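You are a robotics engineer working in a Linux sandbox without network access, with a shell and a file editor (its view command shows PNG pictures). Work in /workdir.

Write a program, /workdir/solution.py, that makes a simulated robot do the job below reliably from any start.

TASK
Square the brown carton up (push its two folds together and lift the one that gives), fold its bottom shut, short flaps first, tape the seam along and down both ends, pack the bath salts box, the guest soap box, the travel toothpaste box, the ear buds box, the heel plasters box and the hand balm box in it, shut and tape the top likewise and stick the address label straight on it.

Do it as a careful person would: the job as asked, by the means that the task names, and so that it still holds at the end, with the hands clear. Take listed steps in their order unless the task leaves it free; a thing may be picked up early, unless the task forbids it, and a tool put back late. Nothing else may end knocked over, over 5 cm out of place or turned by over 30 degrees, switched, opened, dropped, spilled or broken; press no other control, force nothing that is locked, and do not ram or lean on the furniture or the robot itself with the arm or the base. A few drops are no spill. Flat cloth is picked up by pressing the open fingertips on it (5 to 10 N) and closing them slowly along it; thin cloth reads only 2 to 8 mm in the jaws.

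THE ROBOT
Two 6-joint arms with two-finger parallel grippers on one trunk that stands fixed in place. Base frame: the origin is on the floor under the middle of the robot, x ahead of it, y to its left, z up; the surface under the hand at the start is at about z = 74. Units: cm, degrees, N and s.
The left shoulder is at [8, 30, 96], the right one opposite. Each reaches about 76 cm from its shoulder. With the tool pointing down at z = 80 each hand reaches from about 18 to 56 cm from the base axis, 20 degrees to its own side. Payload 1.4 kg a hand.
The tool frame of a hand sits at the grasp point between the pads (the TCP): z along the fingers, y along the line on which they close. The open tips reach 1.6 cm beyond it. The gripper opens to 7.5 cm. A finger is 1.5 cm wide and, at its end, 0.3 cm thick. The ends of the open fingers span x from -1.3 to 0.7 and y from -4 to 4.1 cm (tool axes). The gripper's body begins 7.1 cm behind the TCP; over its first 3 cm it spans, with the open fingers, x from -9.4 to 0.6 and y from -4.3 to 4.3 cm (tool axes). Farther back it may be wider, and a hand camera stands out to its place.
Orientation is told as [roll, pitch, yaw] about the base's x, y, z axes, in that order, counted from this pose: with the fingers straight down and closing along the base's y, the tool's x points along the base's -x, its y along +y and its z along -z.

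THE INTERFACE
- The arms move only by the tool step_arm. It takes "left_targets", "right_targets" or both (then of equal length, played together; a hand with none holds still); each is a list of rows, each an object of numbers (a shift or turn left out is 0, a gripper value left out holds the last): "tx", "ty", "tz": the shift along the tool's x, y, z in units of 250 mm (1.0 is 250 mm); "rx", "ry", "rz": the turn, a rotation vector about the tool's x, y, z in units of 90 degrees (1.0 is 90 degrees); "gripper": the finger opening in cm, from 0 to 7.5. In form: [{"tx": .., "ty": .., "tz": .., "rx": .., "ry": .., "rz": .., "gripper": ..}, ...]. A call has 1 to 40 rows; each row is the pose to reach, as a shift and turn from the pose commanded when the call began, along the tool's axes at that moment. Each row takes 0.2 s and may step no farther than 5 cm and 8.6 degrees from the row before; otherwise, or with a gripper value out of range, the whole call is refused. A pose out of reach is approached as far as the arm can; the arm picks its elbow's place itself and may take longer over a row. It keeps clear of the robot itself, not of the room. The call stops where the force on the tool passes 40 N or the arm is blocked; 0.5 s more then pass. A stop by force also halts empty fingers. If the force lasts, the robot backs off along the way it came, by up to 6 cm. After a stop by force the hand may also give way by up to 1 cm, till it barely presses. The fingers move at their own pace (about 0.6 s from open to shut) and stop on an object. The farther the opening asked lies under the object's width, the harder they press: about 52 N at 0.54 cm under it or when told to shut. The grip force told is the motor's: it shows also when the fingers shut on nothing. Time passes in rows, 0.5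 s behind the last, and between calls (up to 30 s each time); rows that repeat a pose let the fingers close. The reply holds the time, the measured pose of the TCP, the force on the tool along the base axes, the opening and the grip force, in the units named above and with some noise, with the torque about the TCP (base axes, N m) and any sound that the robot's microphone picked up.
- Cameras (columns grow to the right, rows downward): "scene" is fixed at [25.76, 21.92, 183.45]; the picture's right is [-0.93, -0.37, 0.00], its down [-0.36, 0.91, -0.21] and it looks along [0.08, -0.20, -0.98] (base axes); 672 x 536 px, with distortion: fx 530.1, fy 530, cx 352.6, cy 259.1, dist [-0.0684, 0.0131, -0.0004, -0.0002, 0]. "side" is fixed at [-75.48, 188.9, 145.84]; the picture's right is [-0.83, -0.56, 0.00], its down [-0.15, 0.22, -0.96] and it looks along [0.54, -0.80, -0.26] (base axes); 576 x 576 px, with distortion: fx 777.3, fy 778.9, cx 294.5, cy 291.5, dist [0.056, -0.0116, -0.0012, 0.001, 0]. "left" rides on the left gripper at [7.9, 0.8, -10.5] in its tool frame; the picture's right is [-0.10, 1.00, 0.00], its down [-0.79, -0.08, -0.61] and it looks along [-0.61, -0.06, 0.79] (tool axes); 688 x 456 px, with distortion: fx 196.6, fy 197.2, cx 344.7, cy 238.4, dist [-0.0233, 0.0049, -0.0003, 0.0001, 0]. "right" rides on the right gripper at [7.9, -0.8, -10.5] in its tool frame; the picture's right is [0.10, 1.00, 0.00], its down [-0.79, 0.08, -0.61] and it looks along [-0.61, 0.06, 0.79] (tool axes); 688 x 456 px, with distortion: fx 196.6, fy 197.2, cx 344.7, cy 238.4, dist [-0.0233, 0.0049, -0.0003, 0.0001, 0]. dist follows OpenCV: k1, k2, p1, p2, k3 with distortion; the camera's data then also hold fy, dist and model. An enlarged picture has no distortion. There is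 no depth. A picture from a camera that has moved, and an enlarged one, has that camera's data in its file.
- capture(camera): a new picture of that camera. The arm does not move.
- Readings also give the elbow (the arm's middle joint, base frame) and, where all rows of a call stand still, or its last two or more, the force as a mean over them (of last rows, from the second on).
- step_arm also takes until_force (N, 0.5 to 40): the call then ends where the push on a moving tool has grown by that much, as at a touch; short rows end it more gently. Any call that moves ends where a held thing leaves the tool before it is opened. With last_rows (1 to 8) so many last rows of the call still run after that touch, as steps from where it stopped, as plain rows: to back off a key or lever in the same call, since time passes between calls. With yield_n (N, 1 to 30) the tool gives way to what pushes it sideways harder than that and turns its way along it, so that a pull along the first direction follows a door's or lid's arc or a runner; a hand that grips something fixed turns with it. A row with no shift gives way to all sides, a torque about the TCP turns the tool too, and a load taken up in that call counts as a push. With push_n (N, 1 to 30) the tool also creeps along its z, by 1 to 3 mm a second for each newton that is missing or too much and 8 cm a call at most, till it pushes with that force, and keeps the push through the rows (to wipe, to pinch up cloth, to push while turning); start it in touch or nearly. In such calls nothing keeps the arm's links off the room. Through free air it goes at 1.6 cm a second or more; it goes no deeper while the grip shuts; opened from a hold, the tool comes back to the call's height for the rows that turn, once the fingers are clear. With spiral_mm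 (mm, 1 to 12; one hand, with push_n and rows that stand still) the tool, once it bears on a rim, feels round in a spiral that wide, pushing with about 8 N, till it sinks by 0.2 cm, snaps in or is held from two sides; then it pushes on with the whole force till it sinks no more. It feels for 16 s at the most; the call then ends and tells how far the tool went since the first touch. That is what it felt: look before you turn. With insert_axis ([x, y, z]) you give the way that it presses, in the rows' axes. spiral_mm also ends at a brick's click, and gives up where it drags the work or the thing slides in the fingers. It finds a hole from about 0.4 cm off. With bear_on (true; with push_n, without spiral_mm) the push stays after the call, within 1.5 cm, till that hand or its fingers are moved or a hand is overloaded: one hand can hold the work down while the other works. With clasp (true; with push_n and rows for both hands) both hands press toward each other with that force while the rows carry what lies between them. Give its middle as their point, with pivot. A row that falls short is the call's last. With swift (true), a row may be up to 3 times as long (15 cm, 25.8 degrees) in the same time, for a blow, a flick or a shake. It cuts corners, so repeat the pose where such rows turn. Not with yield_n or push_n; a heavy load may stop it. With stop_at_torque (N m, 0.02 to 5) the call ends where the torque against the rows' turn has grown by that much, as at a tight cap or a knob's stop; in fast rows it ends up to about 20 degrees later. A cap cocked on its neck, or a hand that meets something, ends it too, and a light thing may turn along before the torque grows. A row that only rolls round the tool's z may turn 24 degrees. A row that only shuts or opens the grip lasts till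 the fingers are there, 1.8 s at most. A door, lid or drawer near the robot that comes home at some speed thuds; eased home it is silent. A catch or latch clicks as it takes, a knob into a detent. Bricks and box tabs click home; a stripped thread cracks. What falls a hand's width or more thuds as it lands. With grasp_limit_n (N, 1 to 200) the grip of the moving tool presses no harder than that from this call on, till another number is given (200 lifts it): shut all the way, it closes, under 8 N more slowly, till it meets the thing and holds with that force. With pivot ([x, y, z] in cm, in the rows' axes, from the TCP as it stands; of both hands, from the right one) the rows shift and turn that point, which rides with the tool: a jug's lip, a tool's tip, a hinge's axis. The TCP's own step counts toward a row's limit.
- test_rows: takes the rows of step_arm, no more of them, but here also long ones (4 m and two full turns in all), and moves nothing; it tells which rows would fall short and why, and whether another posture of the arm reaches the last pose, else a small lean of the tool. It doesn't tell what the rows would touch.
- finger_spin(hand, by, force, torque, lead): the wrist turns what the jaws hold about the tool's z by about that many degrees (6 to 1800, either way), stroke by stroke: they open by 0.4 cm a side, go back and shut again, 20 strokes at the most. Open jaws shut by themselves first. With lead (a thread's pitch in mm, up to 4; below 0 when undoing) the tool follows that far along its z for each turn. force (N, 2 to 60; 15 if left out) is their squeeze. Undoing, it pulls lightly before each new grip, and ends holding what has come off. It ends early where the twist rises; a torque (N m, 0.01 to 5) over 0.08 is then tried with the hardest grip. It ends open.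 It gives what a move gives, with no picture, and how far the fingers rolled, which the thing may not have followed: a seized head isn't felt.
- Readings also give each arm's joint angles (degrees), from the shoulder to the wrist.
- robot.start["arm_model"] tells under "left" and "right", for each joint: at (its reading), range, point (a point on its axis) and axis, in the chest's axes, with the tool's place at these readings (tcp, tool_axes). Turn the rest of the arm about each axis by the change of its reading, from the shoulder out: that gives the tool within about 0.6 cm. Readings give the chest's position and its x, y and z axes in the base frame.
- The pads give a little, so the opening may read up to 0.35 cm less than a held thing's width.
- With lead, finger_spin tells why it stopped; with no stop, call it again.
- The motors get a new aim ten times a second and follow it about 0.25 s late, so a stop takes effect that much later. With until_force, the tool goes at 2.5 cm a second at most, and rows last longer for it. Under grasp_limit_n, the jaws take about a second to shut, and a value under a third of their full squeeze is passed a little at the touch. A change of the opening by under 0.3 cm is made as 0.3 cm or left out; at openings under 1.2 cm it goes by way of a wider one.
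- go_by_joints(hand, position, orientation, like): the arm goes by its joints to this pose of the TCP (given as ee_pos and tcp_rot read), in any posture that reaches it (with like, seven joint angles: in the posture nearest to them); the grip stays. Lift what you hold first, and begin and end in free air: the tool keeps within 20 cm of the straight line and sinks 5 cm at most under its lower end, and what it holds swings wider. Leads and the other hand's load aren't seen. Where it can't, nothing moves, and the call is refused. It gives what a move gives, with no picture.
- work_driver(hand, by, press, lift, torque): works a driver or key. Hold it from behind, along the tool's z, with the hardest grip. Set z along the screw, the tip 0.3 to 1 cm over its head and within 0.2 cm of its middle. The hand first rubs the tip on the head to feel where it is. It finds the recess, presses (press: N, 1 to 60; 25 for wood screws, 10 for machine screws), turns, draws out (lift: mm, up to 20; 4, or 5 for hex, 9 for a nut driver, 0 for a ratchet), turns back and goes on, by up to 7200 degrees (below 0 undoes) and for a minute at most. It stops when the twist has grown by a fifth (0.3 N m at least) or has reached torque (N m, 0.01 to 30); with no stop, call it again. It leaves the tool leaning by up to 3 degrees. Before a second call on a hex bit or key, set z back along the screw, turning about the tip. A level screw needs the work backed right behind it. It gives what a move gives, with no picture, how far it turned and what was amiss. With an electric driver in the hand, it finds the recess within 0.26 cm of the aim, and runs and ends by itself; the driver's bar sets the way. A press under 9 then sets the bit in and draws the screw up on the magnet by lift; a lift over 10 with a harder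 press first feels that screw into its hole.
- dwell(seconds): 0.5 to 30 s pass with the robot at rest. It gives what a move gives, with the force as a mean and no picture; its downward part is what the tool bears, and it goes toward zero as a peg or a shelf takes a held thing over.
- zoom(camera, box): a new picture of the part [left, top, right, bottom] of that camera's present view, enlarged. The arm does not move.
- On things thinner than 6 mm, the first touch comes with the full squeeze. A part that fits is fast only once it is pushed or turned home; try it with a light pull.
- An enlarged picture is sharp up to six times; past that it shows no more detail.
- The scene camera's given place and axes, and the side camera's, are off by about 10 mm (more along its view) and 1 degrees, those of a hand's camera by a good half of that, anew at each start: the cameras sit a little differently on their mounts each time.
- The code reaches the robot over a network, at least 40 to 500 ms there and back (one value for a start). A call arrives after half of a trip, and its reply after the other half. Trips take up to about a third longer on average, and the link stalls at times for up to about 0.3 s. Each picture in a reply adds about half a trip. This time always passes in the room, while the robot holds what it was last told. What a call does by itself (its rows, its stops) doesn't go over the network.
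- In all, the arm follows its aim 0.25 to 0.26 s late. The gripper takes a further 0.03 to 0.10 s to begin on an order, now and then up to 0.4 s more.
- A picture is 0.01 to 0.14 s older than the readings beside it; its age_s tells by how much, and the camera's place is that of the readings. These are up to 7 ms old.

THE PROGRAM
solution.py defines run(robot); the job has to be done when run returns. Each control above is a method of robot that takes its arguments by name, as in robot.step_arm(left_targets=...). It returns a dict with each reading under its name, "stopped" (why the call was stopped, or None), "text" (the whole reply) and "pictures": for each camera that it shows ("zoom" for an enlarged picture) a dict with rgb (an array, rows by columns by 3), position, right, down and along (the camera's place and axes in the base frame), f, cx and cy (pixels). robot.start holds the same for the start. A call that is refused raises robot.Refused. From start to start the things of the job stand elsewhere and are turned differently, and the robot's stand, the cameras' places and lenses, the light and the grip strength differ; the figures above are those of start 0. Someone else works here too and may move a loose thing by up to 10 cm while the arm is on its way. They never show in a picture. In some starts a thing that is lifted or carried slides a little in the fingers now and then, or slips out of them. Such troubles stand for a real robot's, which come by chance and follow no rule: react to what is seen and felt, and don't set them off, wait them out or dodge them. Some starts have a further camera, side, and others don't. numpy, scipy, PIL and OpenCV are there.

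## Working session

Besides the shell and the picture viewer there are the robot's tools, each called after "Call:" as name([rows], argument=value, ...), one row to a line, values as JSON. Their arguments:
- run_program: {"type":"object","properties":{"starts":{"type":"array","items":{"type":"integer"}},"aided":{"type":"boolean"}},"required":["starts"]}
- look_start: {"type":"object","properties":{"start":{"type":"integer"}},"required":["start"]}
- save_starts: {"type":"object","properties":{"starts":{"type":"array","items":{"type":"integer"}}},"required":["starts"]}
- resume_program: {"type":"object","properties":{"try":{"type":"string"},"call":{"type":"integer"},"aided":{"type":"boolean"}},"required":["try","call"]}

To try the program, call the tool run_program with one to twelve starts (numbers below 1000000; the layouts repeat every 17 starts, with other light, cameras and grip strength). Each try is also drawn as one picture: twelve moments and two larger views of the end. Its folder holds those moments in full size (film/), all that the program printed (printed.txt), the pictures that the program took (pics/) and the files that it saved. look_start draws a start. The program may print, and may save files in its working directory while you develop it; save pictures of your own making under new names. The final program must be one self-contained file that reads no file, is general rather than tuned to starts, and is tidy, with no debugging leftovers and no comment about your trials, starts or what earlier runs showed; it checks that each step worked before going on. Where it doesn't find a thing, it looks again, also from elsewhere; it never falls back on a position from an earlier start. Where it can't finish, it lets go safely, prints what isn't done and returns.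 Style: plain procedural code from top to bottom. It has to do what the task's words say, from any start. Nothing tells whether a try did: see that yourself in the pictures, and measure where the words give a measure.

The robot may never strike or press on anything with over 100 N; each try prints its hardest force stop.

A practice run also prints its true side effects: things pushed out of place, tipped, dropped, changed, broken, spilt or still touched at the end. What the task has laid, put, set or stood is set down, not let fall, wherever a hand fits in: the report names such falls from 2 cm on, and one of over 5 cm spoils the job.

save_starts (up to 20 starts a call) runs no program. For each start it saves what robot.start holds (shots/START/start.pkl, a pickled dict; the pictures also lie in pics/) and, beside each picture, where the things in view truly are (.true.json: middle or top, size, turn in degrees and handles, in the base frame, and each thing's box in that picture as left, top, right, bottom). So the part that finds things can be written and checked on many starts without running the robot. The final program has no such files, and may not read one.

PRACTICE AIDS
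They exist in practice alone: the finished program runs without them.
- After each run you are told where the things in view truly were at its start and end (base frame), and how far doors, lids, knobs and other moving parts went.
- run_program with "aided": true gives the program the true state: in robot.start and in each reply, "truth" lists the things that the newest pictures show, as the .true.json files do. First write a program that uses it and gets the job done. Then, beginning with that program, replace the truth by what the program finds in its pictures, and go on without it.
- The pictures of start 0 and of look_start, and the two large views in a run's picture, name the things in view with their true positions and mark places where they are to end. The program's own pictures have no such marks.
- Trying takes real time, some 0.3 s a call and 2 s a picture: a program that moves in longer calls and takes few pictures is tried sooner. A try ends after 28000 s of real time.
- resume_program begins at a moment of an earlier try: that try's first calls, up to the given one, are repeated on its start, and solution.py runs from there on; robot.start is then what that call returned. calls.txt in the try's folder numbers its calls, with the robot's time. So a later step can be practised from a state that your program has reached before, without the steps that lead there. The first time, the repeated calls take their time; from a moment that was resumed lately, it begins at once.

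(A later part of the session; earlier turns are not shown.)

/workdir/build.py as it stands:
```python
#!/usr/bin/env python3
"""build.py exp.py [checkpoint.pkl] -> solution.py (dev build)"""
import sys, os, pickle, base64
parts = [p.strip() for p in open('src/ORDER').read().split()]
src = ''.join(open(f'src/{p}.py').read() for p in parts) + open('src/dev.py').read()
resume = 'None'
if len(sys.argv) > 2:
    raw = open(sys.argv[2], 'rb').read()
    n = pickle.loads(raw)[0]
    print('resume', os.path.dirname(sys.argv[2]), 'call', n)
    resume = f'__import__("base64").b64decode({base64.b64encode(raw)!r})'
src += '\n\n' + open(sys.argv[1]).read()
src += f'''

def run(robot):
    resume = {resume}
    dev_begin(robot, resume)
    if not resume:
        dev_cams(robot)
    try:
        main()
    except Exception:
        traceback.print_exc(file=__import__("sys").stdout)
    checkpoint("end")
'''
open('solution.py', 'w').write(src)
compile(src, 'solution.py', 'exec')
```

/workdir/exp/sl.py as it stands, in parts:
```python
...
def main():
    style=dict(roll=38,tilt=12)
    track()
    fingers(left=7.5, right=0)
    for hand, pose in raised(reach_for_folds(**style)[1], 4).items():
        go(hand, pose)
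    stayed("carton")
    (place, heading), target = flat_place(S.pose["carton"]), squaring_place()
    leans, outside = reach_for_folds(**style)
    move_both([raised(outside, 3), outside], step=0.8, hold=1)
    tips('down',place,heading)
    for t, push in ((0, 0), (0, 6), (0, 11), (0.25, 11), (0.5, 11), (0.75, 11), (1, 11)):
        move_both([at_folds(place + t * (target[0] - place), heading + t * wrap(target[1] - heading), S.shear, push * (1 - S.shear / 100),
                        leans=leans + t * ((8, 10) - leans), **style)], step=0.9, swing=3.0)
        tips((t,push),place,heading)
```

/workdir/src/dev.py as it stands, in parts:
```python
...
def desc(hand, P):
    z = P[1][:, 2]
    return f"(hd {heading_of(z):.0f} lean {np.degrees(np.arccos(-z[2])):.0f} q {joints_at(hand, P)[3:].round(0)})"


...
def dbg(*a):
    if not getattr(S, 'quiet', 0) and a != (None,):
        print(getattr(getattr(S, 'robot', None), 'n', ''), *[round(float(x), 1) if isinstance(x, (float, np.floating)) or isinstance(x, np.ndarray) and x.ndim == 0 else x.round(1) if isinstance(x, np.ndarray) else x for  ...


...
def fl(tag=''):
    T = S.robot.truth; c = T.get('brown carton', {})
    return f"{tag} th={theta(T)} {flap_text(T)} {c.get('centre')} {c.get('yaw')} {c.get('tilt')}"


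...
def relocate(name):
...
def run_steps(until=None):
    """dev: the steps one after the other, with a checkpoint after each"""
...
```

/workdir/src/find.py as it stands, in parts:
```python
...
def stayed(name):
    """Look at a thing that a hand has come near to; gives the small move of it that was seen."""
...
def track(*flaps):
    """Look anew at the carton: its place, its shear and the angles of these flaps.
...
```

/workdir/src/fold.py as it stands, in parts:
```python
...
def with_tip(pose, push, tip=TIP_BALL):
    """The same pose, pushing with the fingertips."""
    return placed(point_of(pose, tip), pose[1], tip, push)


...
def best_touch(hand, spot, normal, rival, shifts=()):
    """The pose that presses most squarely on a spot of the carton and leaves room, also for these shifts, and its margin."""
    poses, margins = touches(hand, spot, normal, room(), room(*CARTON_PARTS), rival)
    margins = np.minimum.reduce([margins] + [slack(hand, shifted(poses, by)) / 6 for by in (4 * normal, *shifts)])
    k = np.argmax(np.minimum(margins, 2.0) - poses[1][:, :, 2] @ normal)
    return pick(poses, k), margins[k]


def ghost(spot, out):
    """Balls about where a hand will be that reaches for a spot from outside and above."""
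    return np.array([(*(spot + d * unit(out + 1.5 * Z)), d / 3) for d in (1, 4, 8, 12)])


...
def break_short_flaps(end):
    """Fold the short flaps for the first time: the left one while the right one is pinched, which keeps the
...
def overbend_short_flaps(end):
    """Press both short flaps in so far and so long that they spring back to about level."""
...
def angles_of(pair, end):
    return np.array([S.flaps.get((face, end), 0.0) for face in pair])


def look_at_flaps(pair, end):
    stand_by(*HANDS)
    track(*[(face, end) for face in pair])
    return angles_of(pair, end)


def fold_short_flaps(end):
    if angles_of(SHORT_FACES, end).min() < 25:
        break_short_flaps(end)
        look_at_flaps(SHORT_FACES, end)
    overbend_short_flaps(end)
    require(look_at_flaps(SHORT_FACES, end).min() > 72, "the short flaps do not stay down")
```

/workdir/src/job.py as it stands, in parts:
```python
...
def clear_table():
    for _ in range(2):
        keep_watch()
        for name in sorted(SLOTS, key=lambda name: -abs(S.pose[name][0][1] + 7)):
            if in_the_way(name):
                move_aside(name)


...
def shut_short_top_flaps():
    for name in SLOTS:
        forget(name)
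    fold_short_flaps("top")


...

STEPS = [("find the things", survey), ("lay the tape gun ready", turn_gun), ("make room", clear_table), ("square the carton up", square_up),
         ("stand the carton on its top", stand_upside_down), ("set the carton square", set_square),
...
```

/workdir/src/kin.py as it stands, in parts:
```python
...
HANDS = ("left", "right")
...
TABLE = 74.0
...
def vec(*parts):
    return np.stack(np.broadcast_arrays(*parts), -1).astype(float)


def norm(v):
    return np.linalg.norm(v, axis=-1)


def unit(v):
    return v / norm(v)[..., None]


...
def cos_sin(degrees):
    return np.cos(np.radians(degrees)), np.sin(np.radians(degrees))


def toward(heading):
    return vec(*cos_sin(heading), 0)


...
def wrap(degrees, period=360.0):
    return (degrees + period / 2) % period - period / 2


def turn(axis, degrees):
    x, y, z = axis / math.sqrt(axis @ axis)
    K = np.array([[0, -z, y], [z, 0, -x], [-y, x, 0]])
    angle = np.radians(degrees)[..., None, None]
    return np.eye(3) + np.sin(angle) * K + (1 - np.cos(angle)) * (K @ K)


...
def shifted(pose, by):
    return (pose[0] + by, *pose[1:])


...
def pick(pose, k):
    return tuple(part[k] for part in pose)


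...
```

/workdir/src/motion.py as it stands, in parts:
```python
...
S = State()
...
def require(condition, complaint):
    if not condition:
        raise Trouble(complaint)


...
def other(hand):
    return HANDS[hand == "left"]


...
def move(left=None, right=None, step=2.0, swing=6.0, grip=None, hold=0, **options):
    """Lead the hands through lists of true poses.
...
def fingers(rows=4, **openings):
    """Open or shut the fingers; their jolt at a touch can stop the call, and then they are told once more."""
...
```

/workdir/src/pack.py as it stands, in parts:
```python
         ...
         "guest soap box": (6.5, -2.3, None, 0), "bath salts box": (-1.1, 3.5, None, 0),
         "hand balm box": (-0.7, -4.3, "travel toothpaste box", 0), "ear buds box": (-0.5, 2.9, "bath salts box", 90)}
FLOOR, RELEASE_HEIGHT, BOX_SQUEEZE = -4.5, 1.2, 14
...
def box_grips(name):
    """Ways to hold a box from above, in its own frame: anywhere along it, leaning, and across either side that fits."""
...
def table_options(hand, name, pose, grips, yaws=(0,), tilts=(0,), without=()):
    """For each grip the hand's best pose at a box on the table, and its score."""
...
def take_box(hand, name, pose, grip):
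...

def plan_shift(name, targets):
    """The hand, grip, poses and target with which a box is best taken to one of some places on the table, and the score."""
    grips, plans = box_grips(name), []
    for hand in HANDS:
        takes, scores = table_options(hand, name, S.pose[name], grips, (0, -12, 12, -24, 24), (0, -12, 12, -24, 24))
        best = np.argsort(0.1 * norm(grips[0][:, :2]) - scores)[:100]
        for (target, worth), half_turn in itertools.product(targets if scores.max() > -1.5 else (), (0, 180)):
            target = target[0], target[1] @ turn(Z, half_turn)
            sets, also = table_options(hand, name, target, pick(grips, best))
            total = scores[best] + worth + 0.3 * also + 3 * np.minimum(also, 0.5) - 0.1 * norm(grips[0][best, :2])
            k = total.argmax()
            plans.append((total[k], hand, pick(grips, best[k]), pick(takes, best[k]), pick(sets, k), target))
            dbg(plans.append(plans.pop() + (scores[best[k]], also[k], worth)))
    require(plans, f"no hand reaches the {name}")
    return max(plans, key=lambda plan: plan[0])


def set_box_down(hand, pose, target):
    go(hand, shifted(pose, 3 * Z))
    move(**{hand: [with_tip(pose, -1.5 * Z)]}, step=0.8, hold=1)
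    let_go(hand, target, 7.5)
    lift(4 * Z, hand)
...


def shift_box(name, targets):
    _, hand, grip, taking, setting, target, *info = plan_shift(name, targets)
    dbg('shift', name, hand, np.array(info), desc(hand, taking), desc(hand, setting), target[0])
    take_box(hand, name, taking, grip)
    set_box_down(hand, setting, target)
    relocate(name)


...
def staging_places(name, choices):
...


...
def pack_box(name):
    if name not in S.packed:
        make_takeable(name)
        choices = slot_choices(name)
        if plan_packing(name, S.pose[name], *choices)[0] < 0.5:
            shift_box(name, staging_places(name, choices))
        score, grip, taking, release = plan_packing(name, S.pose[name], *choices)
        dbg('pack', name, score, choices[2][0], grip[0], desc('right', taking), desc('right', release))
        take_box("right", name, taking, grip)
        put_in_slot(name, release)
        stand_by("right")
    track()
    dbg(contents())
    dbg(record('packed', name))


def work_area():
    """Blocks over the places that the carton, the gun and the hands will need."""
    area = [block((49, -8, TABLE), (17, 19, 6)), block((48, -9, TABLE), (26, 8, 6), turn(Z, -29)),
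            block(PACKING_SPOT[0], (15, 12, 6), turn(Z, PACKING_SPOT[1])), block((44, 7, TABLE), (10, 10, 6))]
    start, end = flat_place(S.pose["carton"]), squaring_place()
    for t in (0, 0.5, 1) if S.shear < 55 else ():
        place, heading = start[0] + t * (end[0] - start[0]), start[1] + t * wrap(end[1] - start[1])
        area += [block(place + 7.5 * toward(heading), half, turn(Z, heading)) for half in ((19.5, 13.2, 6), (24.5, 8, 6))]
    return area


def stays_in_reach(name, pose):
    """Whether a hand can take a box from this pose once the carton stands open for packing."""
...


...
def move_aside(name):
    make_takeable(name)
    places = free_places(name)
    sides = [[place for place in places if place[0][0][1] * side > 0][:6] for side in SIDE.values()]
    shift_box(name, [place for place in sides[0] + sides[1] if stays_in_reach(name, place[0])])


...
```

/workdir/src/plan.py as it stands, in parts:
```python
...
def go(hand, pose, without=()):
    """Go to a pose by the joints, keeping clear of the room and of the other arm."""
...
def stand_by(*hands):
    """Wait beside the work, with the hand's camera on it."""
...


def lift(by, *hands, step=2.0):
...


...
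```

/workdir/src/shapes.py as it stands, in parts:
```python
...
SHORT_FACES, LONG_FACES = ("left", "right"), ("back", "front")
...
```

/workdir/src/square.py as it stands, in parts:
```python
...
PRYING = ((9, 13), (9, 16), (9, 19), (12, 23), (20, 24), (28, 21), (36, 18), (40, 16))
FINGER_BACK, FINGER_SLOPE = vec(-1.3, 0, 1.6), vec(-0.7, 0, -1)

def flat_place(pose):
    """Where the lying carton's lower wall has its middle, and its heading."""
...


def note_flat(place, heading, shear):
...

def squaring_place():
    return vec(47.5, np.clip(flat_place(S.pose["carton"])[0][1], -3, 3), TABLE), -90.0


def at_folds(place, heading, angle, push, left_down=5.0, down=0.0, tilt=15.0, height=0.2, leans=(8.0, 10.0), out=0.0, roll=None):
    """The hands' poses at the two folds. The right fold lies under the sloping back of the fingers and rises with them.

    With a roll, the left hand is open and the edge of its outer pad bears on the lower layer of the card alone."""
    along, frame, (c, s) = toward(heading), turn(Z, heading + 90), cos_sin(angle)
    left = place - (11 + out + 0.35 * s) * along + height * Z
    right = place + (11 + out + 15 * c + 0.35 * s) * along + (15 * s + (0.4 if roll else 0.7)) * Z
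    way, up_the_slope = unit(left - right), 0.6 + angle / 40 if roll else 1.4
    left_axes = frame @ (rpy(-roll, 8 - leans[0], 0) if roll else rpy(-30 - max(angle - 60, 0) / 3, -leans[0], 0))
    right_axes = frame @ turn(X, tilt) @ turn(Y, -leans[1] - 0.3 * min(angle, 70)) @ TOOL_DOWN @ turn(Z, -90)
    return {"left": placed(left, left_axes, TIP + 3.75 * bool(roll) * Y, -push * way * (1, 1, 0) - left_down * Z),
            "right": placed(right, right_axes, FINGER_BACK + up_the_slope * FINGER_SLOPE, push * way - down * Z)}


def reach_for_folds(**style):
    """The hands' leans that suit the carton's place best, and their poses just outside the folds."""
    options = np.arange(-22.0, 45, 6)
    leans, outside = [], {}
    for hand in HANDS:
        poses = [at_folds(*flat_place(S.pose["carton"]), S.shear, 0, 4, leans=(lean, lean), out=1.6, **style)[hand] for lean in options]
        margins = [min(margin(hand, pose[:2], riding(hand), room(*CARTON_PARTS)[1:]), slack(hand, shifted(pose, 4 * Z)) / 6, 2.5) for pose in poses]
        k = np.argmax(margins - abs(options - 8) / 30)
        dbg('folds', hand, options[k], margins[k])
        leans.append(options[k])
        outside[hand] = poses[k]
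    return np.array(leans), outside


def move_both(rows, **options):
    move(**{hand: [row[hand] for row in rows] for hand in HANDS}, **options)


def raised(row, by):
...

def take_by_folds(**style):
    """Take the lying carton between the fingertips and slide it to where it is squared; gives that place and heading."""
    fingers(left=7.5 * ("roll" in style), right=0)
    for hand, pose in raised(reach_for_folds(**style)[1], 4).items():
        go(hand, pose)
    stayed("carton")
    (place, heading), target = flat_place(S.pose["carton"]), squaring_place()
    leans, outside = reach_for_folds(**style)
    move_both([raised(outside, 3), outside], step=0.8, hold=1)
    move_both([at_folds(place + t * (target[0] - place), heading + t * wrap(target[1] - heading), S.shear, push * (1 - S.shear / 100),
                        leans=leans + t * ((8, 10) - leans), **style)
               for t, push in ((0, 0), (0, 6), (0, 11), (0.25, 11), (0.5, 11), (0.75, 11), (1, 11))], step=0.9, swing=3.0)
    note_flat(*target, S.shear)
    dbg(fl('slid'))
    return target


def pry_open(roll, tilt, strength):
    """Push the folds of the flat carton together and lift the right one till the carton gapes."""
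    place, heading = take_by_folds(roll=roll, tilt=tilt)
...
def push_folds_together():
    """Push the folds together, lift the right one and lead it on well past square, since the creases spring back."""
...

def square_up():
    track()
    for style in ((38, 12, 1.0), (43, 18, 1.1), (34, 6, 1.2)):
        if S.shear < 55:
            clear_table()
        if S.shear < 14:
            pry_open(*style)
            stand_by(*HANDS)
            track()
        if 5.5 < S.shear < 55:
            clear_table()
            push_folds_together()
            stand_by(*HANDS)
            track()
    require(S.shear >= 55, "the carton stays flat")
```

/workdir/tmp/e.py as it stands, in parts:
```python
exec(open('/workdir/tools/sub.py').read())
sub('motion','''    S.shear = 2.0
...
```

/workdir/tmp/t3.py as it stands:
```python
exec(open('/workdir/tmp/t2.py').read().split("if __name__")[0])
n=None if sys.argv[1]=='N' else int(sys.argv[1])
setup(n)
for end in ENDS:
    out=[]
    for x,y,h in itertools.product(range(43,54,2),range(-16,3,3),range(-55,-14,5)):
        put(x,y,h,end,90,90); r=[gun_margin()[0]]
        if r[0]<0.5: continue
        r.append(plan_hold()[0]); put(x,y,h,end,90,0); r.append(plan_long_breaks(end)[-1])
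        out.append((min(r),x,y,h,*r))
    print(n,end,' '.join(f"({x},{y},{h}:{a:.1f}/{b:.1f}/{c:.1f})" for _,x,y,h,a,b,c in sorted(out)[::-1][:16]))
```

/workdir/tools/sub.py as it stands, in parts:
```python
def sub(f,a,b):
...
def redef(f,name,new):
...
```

```bash
cd /workdir && cat exp/t3.py; grep -n "^def " src/dev.py; sed -n '/^def fl(/,/^def /p' src/dev.py; sed -n '/^def run_steps/,/^def /p' src/dev.py; cat tools/sub.py
```

```text
def main():
    run_steps(3)
40:def checkpoint(name):
49:def dev_begin(robot, resume=None):
62:def show(tag="", hands=HANDS):
68:def project_dev(pic, P):
78:def snap(name, centre=None, size=40, cams=("scene", "side")):
97:def dev_cams(robot):
101:def close_up(name, hand, point, size):
116:def theta(T):
122:def desc(hand, P):
127:def peek(name, hand, eye, target, size):
141:def errors(T=None, only=None):
157:def make_view(camera, picture):
164:def force(hand):
168:def dbg(*a):
176:def flap_text(T):
180:def fl(tag=''):
185:def carton_truth(T):
201:def carton_error(true, pose=None, shear=None, flaps=None):
210:def state_copy():
216:def dump(name, **more):
223:def track(*flaps, **k):
243:def relocate(name):
252:def look_in_hand(hand, *a):
261:def gt(tag=''):
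270:def contents(only=None):
278:def trouble_text(e):
282:def keep(name, views):
286:def record(tag, name):
290:def run_steps(until=None):
309:def print(*a, **k):
314:def inspect_ends(tag=''):
def fl(tag=''):
    T = S.robot.truth; c = T.get('brown carton', {})
    return f"{tag} th={theta(T)} {flap_text(T)} {c.get('centre')} {c.get('yaw')} {c.get('tilt')}"


def carton_truth(T):
def run_steps(until=None):
    """dev: the steps one after the other, with a checkpoint after each"""
    if 'step' not in S.__dict__:
        begin_seeing(); S.step = 0
    while S.step < (until or len(STEPS)):
        what, step, *args = STEPS[S.step]
        t = time.process_time()
        if not attempt(step, *args):
            say('GAVE UP', what); return
        if S.step == 0: print(errors()); REC.clear()
        S.step += 1
        print(f'DONE {what} cpu {time.process_time() - t:.0f}', end=' '); checkpoint(f'{S.step:02d}')
    snap('9999', S.pose['carton'][0], 34, ('scene',))
    say('ALL DONE')


say = print


def print(*a, **k):
def sub(f,a,b):
    f='/workdir/src/'+f+'.py'
    s=open(f).read(); assert s.count(a)==1,(f,a,s.count(a)); open(f,'w').write(s.replace(a,b))
def redef(f,name,new):
    import re
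    f='/workdir/src/'+f+'.py'; s=open(f).read()
    m=list(re.finditer(r'^def %s\(.*?(?=\n\n\n|\n\Z)'%name,s,flags=re.S|re.M)); assert len(m)==1,(name,len(m))
    open(f,'w').write(s[:m[0].start()]+new.strip('\n')+s[m[0].end():] if new else s[:m[0].start()]+s[m[0].end()+3:])
```

```bash
cd /workdir && cp -r src tmp/src_c18 && cat > tmp/e1.py <<'EOF'
exec(open('/workdir/tools/sub.py').read())
sub('pack','"hand balm box": (-0.7, -4.3,','"hand balm box": (-0.2, -4.3,')
redef('fold','fold_short_flaps','''
def fold_short_flaps(end):
    if angles_of(SHORT_FACES, end).min() < 25:
        break_short_flaps(end)
        look_at_flaps(SHORT_FACES, end)
    for _ in range(2):
        overbend_short_flaps(end)
        if look_at_flaps(SHORT_FACES, end).min() > 72:
            break
    require(angles_of(SHORT_FACES, end).min() > 55, "the short flaps do not stay down")
''')
redef('square','squaring_place','''
def squaring_place():
    return vec(47.5, np.clip(flat_place(S.pose["carton"])[0][1], -3, 3), TABLE), -90.0


def at_squaring_place():
    (place, heading), target = flat_place(S.pose["carton"]), squaring_place()
    return norm(place - target[0]) < 2.5 and abs(wrap(heading - target[1])) < 6


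def way_to_squaring_place(count):
    (place, heading), target = flat_place(S.pose["carton"]), squaring_place()
    return [(place + t * (target[0] - place), heading + t * wrap(target[1] - heading)) for t in np.linspace(0, 1, count)]


def drag_flat():
    """Lay each hand's fingertips on the flat carton and draw it to where it is squared."""
    way, paths = way_to_squaring_place(5), {}
    spots = {hand: np.array([place + along * toward(heading) + 1.2 * Z for place, heading in way]) for hand, along in zip(HANDS, (-7, 20))}
    fingers(left=0, right=0)
    for hand, slope in zip(HANDS, (4, 15)):
        top = spots[hand][0] + slope * cos_sin(S.shear)[1] * Z
        pose, least = best_touch(hand, top, Z, ghost(spots[other(hand)][0], np.zeros(3)), spots[hand] - top)
        dbg('drag', hand, least, desc(hand, pose))
        pull = 2 * unit(spots[hand][-1] - spots[hand][0])
        paths[hand] = [pose] + [with_tip(shifted(pose, spot - top), min(k, 1) * pull - 5 * Z) for k, spot in enumerate(spots[hand])]
        go(hand, shifted(pose, 3 * Z))
    stayed("carton")
    move(**paths, step=0.9, hold=1)
    lift(6 * Z, *HANDS, step=1.0)
    note_flat(*way[-1], S.shear)
    stand_by(*HANDS)
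    track()
    dbg(fl('dragged'), flat_place(S.pose["carton"]))
''')
redef('square','take_by_folds','''
def take_by_folds(**style):
    """Take the lying carton between the fingertips and slide it to where it is squared; gives that place and heading.

    The left fingertip stands on the table, and the right hand brings the carton up to it."""
    fingers(left=7.5 * ("roll" in style), right=0)
    for hand, pose in raised(reach_for_folds(**style)[1], 4).items():
        go(hand, pose)
    stayed("carton")
    leans, outside = reach_for_folds(**style)
    way = [flat_place(S.pose["carton"])] * 5 if at_squaring_place() else way_to_squaring_place(5)
    way = [(place - BESIDE_FOLD * toward(heading), heading) for place, heading in way]
    move_both([raised(outside, 3), outside], step=0.8, hold=1)
    move_both([at_folds(*way[k], S.shear, push * (1 - S.shear / 100), leans=leans + k / 4 * ((8, 10) - leans), **style)
               for k, push in ((0, 0), (0, 6), (0, 11), (1, 11), (2, 11), (3, 11), (4, 11))], step=0.7, swing=3.0)
    note_flat(*way[-1], S.shear)
    dbg(fl('slid'))
    return way[-1]
''')
sub('square','leans=(lean, lean), out=1.6,','leans=(lean, lean), out=BESIDE_FOLD,')
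sub('square','FINGER_BACK, FINGER_SLOPE = vec(-1.3, 0, 1.6), vec(-0.7, 0, -1)','FINGER_BACK, FINGER_SLOPE, BESIDE_FOLD = vec(-1.3, 0, 1.6), vec(-0.7, 0, -1), 1.6')
sub('square','np.clip(flat_place(S.pose["carton"])[0][1], -3, 3), TABLE), -90.0','np.clip(flat_place(S.pose["carton"])[0][1], -3, 0), TABLE), -90.0')
redef('square','square_up','''
def square_up():
    track()
    for style in ((34, 6, 1.2), (43, 18, 1.1), (38, 9, 1.25)):
        for _ in range(3):
            if S.shear < 55:
                clear_table()
            if S.shear >= 14 or at_squaring_place():
                break
            drag_flat()
        if S.shear < 14:
            pry_open(*style)
            stand_by(*HANDS)
            track()
        if 5.5 < S.shear < 55:
            clear_table()
            push_folds_together()
            stand_by(*HANDS)
            track()
    require(S.shear >= 55, "the carton stays flat")
''')
sub('pack','''    start, end = flat_place(S.pose["carton"]), squaring_place()
    for t in (0, 0.5, 1) if S.shear < 55 else ():
        place, heading = start[0] + t * (end[0] - start[0]), start[1] + t * wrap(end[1] - start[1])
''','''    for place, heading in way_to_squaring_place(3) if S.shear < 55 else ():
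''')
EOF
python3 tmp/e1.py; grep -n "^def stayed" -A12 src/find.py; grep -n "^HANDS" src/*.py; grep -n "^def unit" -A3 src/kin.py; grep -n "LYING_SPOTS\|UPSIDE_DOWN_SPOTS =" src/*.py | head; sed -n '/^def raise_carton/,/^def /p' src/turn.py
```

```text
302:def stayed(name):
303-    """Look at a thing that a hand has come near to; gives the small move of it that was seen."""
304-    before, goals = S.pose[name], {hand: aimed(hand) for hand in HANDS}
305-    moved_by = relocate(name)
306-    require(norm(S.pose[name][0] - before[0]) < 1.2 and angle_between(S.pose[name][1], before[1]) < 8, f"the {name} has moved")
307-    for hand, goal in goals.items():
308-        if norm(aimed(hand)[0] - goal[0]) > 0.5:
309-            go(hand, goal)
310-    return moved_by
311-
312-
313-def seen_from(hand, name):
314-    """The move that takes a thing to where the hand over it sees it, which also makes up for that arm's errors."""
src/kin.py:16:HANDS = ("left", "right")
36:def unit(v):
37-    return v / norm(v)[..., None]
38-
39-
src/job.py:53:        lay_on_side(LYING_SPOTS)
src/turn.py:173:UPSIDE_DOWN_SPOTS = spots((44,), (-5,), (-65, -55))
src/turn.py:174:LYING_SPOTS = spots((50,), (-7, -11), (-44, -54)) + spots((47, 45), (-15, -19), (-54, -64))
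def raise_carton(end, spots):
    spot = first_good(spots, lambda spot: plan_raise(end, *spot)[0], 1.3)
    least, grip, poses = plan_raise(end, *spot)
    dbg('raise', spot, least, desc('left', compose(poses[0], grip)), desc('left', compose(poses[-1], grip)))
    pinch = reach_in("left", compose(poses[0], grip), 4.0)
    move([shifted(pinch, angle_between(poses[0][1], S.pose["carton"][1]) / 14 * Z)], grip={"left": 0}, step=0.5, hold=4)
    carry("left", grip, poses[1:])
    leave_flap("left")


def plan_laying(place, heading):
```

```bash
cd /workdir && cat > tmp/e2.py <<'EOF'
exec(open('/workdir/tools/sub.py').read())
redef('pack','plan_shift','''
def plan_shifts(name, targets):
    """Ways to take a box to one of some places on the table: their worth and least score, the hand, grip, poses and target."""
    grips, plans = box_grips(name), []
    for hand in HANDS:
        takes, scores = table_options(hand, name, S.pose[name], grips, (0, -12, 12, -24, 24), (0, -12, 12, -24, 24))
        best = np.argsort(0.1 * norm(grips[0][:, :2]) - scores)[:100]
        taking = scores[best] + 2 * np.minimum(scores[best], 0) - 0.1 * norm(grips[0][best, :2])
        for (target, worth), half_turn in itertools.product(targets if scores.max() > -1.5 else (), (0, 180)):
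            target = target[0], target[1] @ turn(Z, half_turn)
            sets, also = table_options(hand, name, target, pick(grips, best))
            total = taking + worth + 0.3 * also + 3 * np.minimum(also, 0.5)
            k = total.argmax()
            plans.append((total[k], min(scores[best[k]], also[k]), hand, pick(grips, best[k]), pick(takes, best[k]), pick(sets, k), target))
    return plans
''')
redef('pack','shift_box','''
def shift_box(name, plans):
    hand, grip, taking, setting, target = max(plans, key=lambda plan: plan[0])[2:]
    dbg('shift', name, hand, np.array(max(plans, key=lambda plan: plan[0])[:2]), desc(hand, taking), desc(hand, setting), target[0])
    take_box(hand, name, taking, grip)
    set_box_down(hand, setting, target)
    relocate(name)
''')
sub('pack','''            shift_box(name, staging_places(name, choices))
''','''            plans = plan_shifts(name, staging_places(name, choices))
            require(plans, f"no hand reaches the {name}")
            shift_box(name, plans)
''')
sub('pack','''    shift_box(name, [place for place in sides[0] + sides[1] if stays_in_reach(name, place[0])])
''','''    places = [place for place in sides[0] + sides[1] if stays_in_reach(name, place[0])]
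    plans = [plan for plan in plan_shifts(name, places) if plan[1] > -0.5]
    dbg('aside', name, len(places), len(plans))
    if plans:
        shift_box(name, plans)
''')
sub('job','("make room", clear_table), ("square the carton up", square_up),','("make room", clear_table), ("square the carton up", square_up),')
EOF
python3 tmp/e2.py; grep -h " shift " runs/117_*/log.txt | awk '{for(i=1;i<=NF;i++) if($i ~ /^\[/){print $i,$(i+1),$(i+2); break}}' | tr -d '[]' | awk '{m=($1<$2)?$1:$2; if (m<0.4) print}' | sort -n | head -20; cat > exp/t4.py <<'EOF'
def main():
    run_steps(4)
EOF
python3 build.py exp/t4.py
```

```text
-1.1 1.5 -0.5
```

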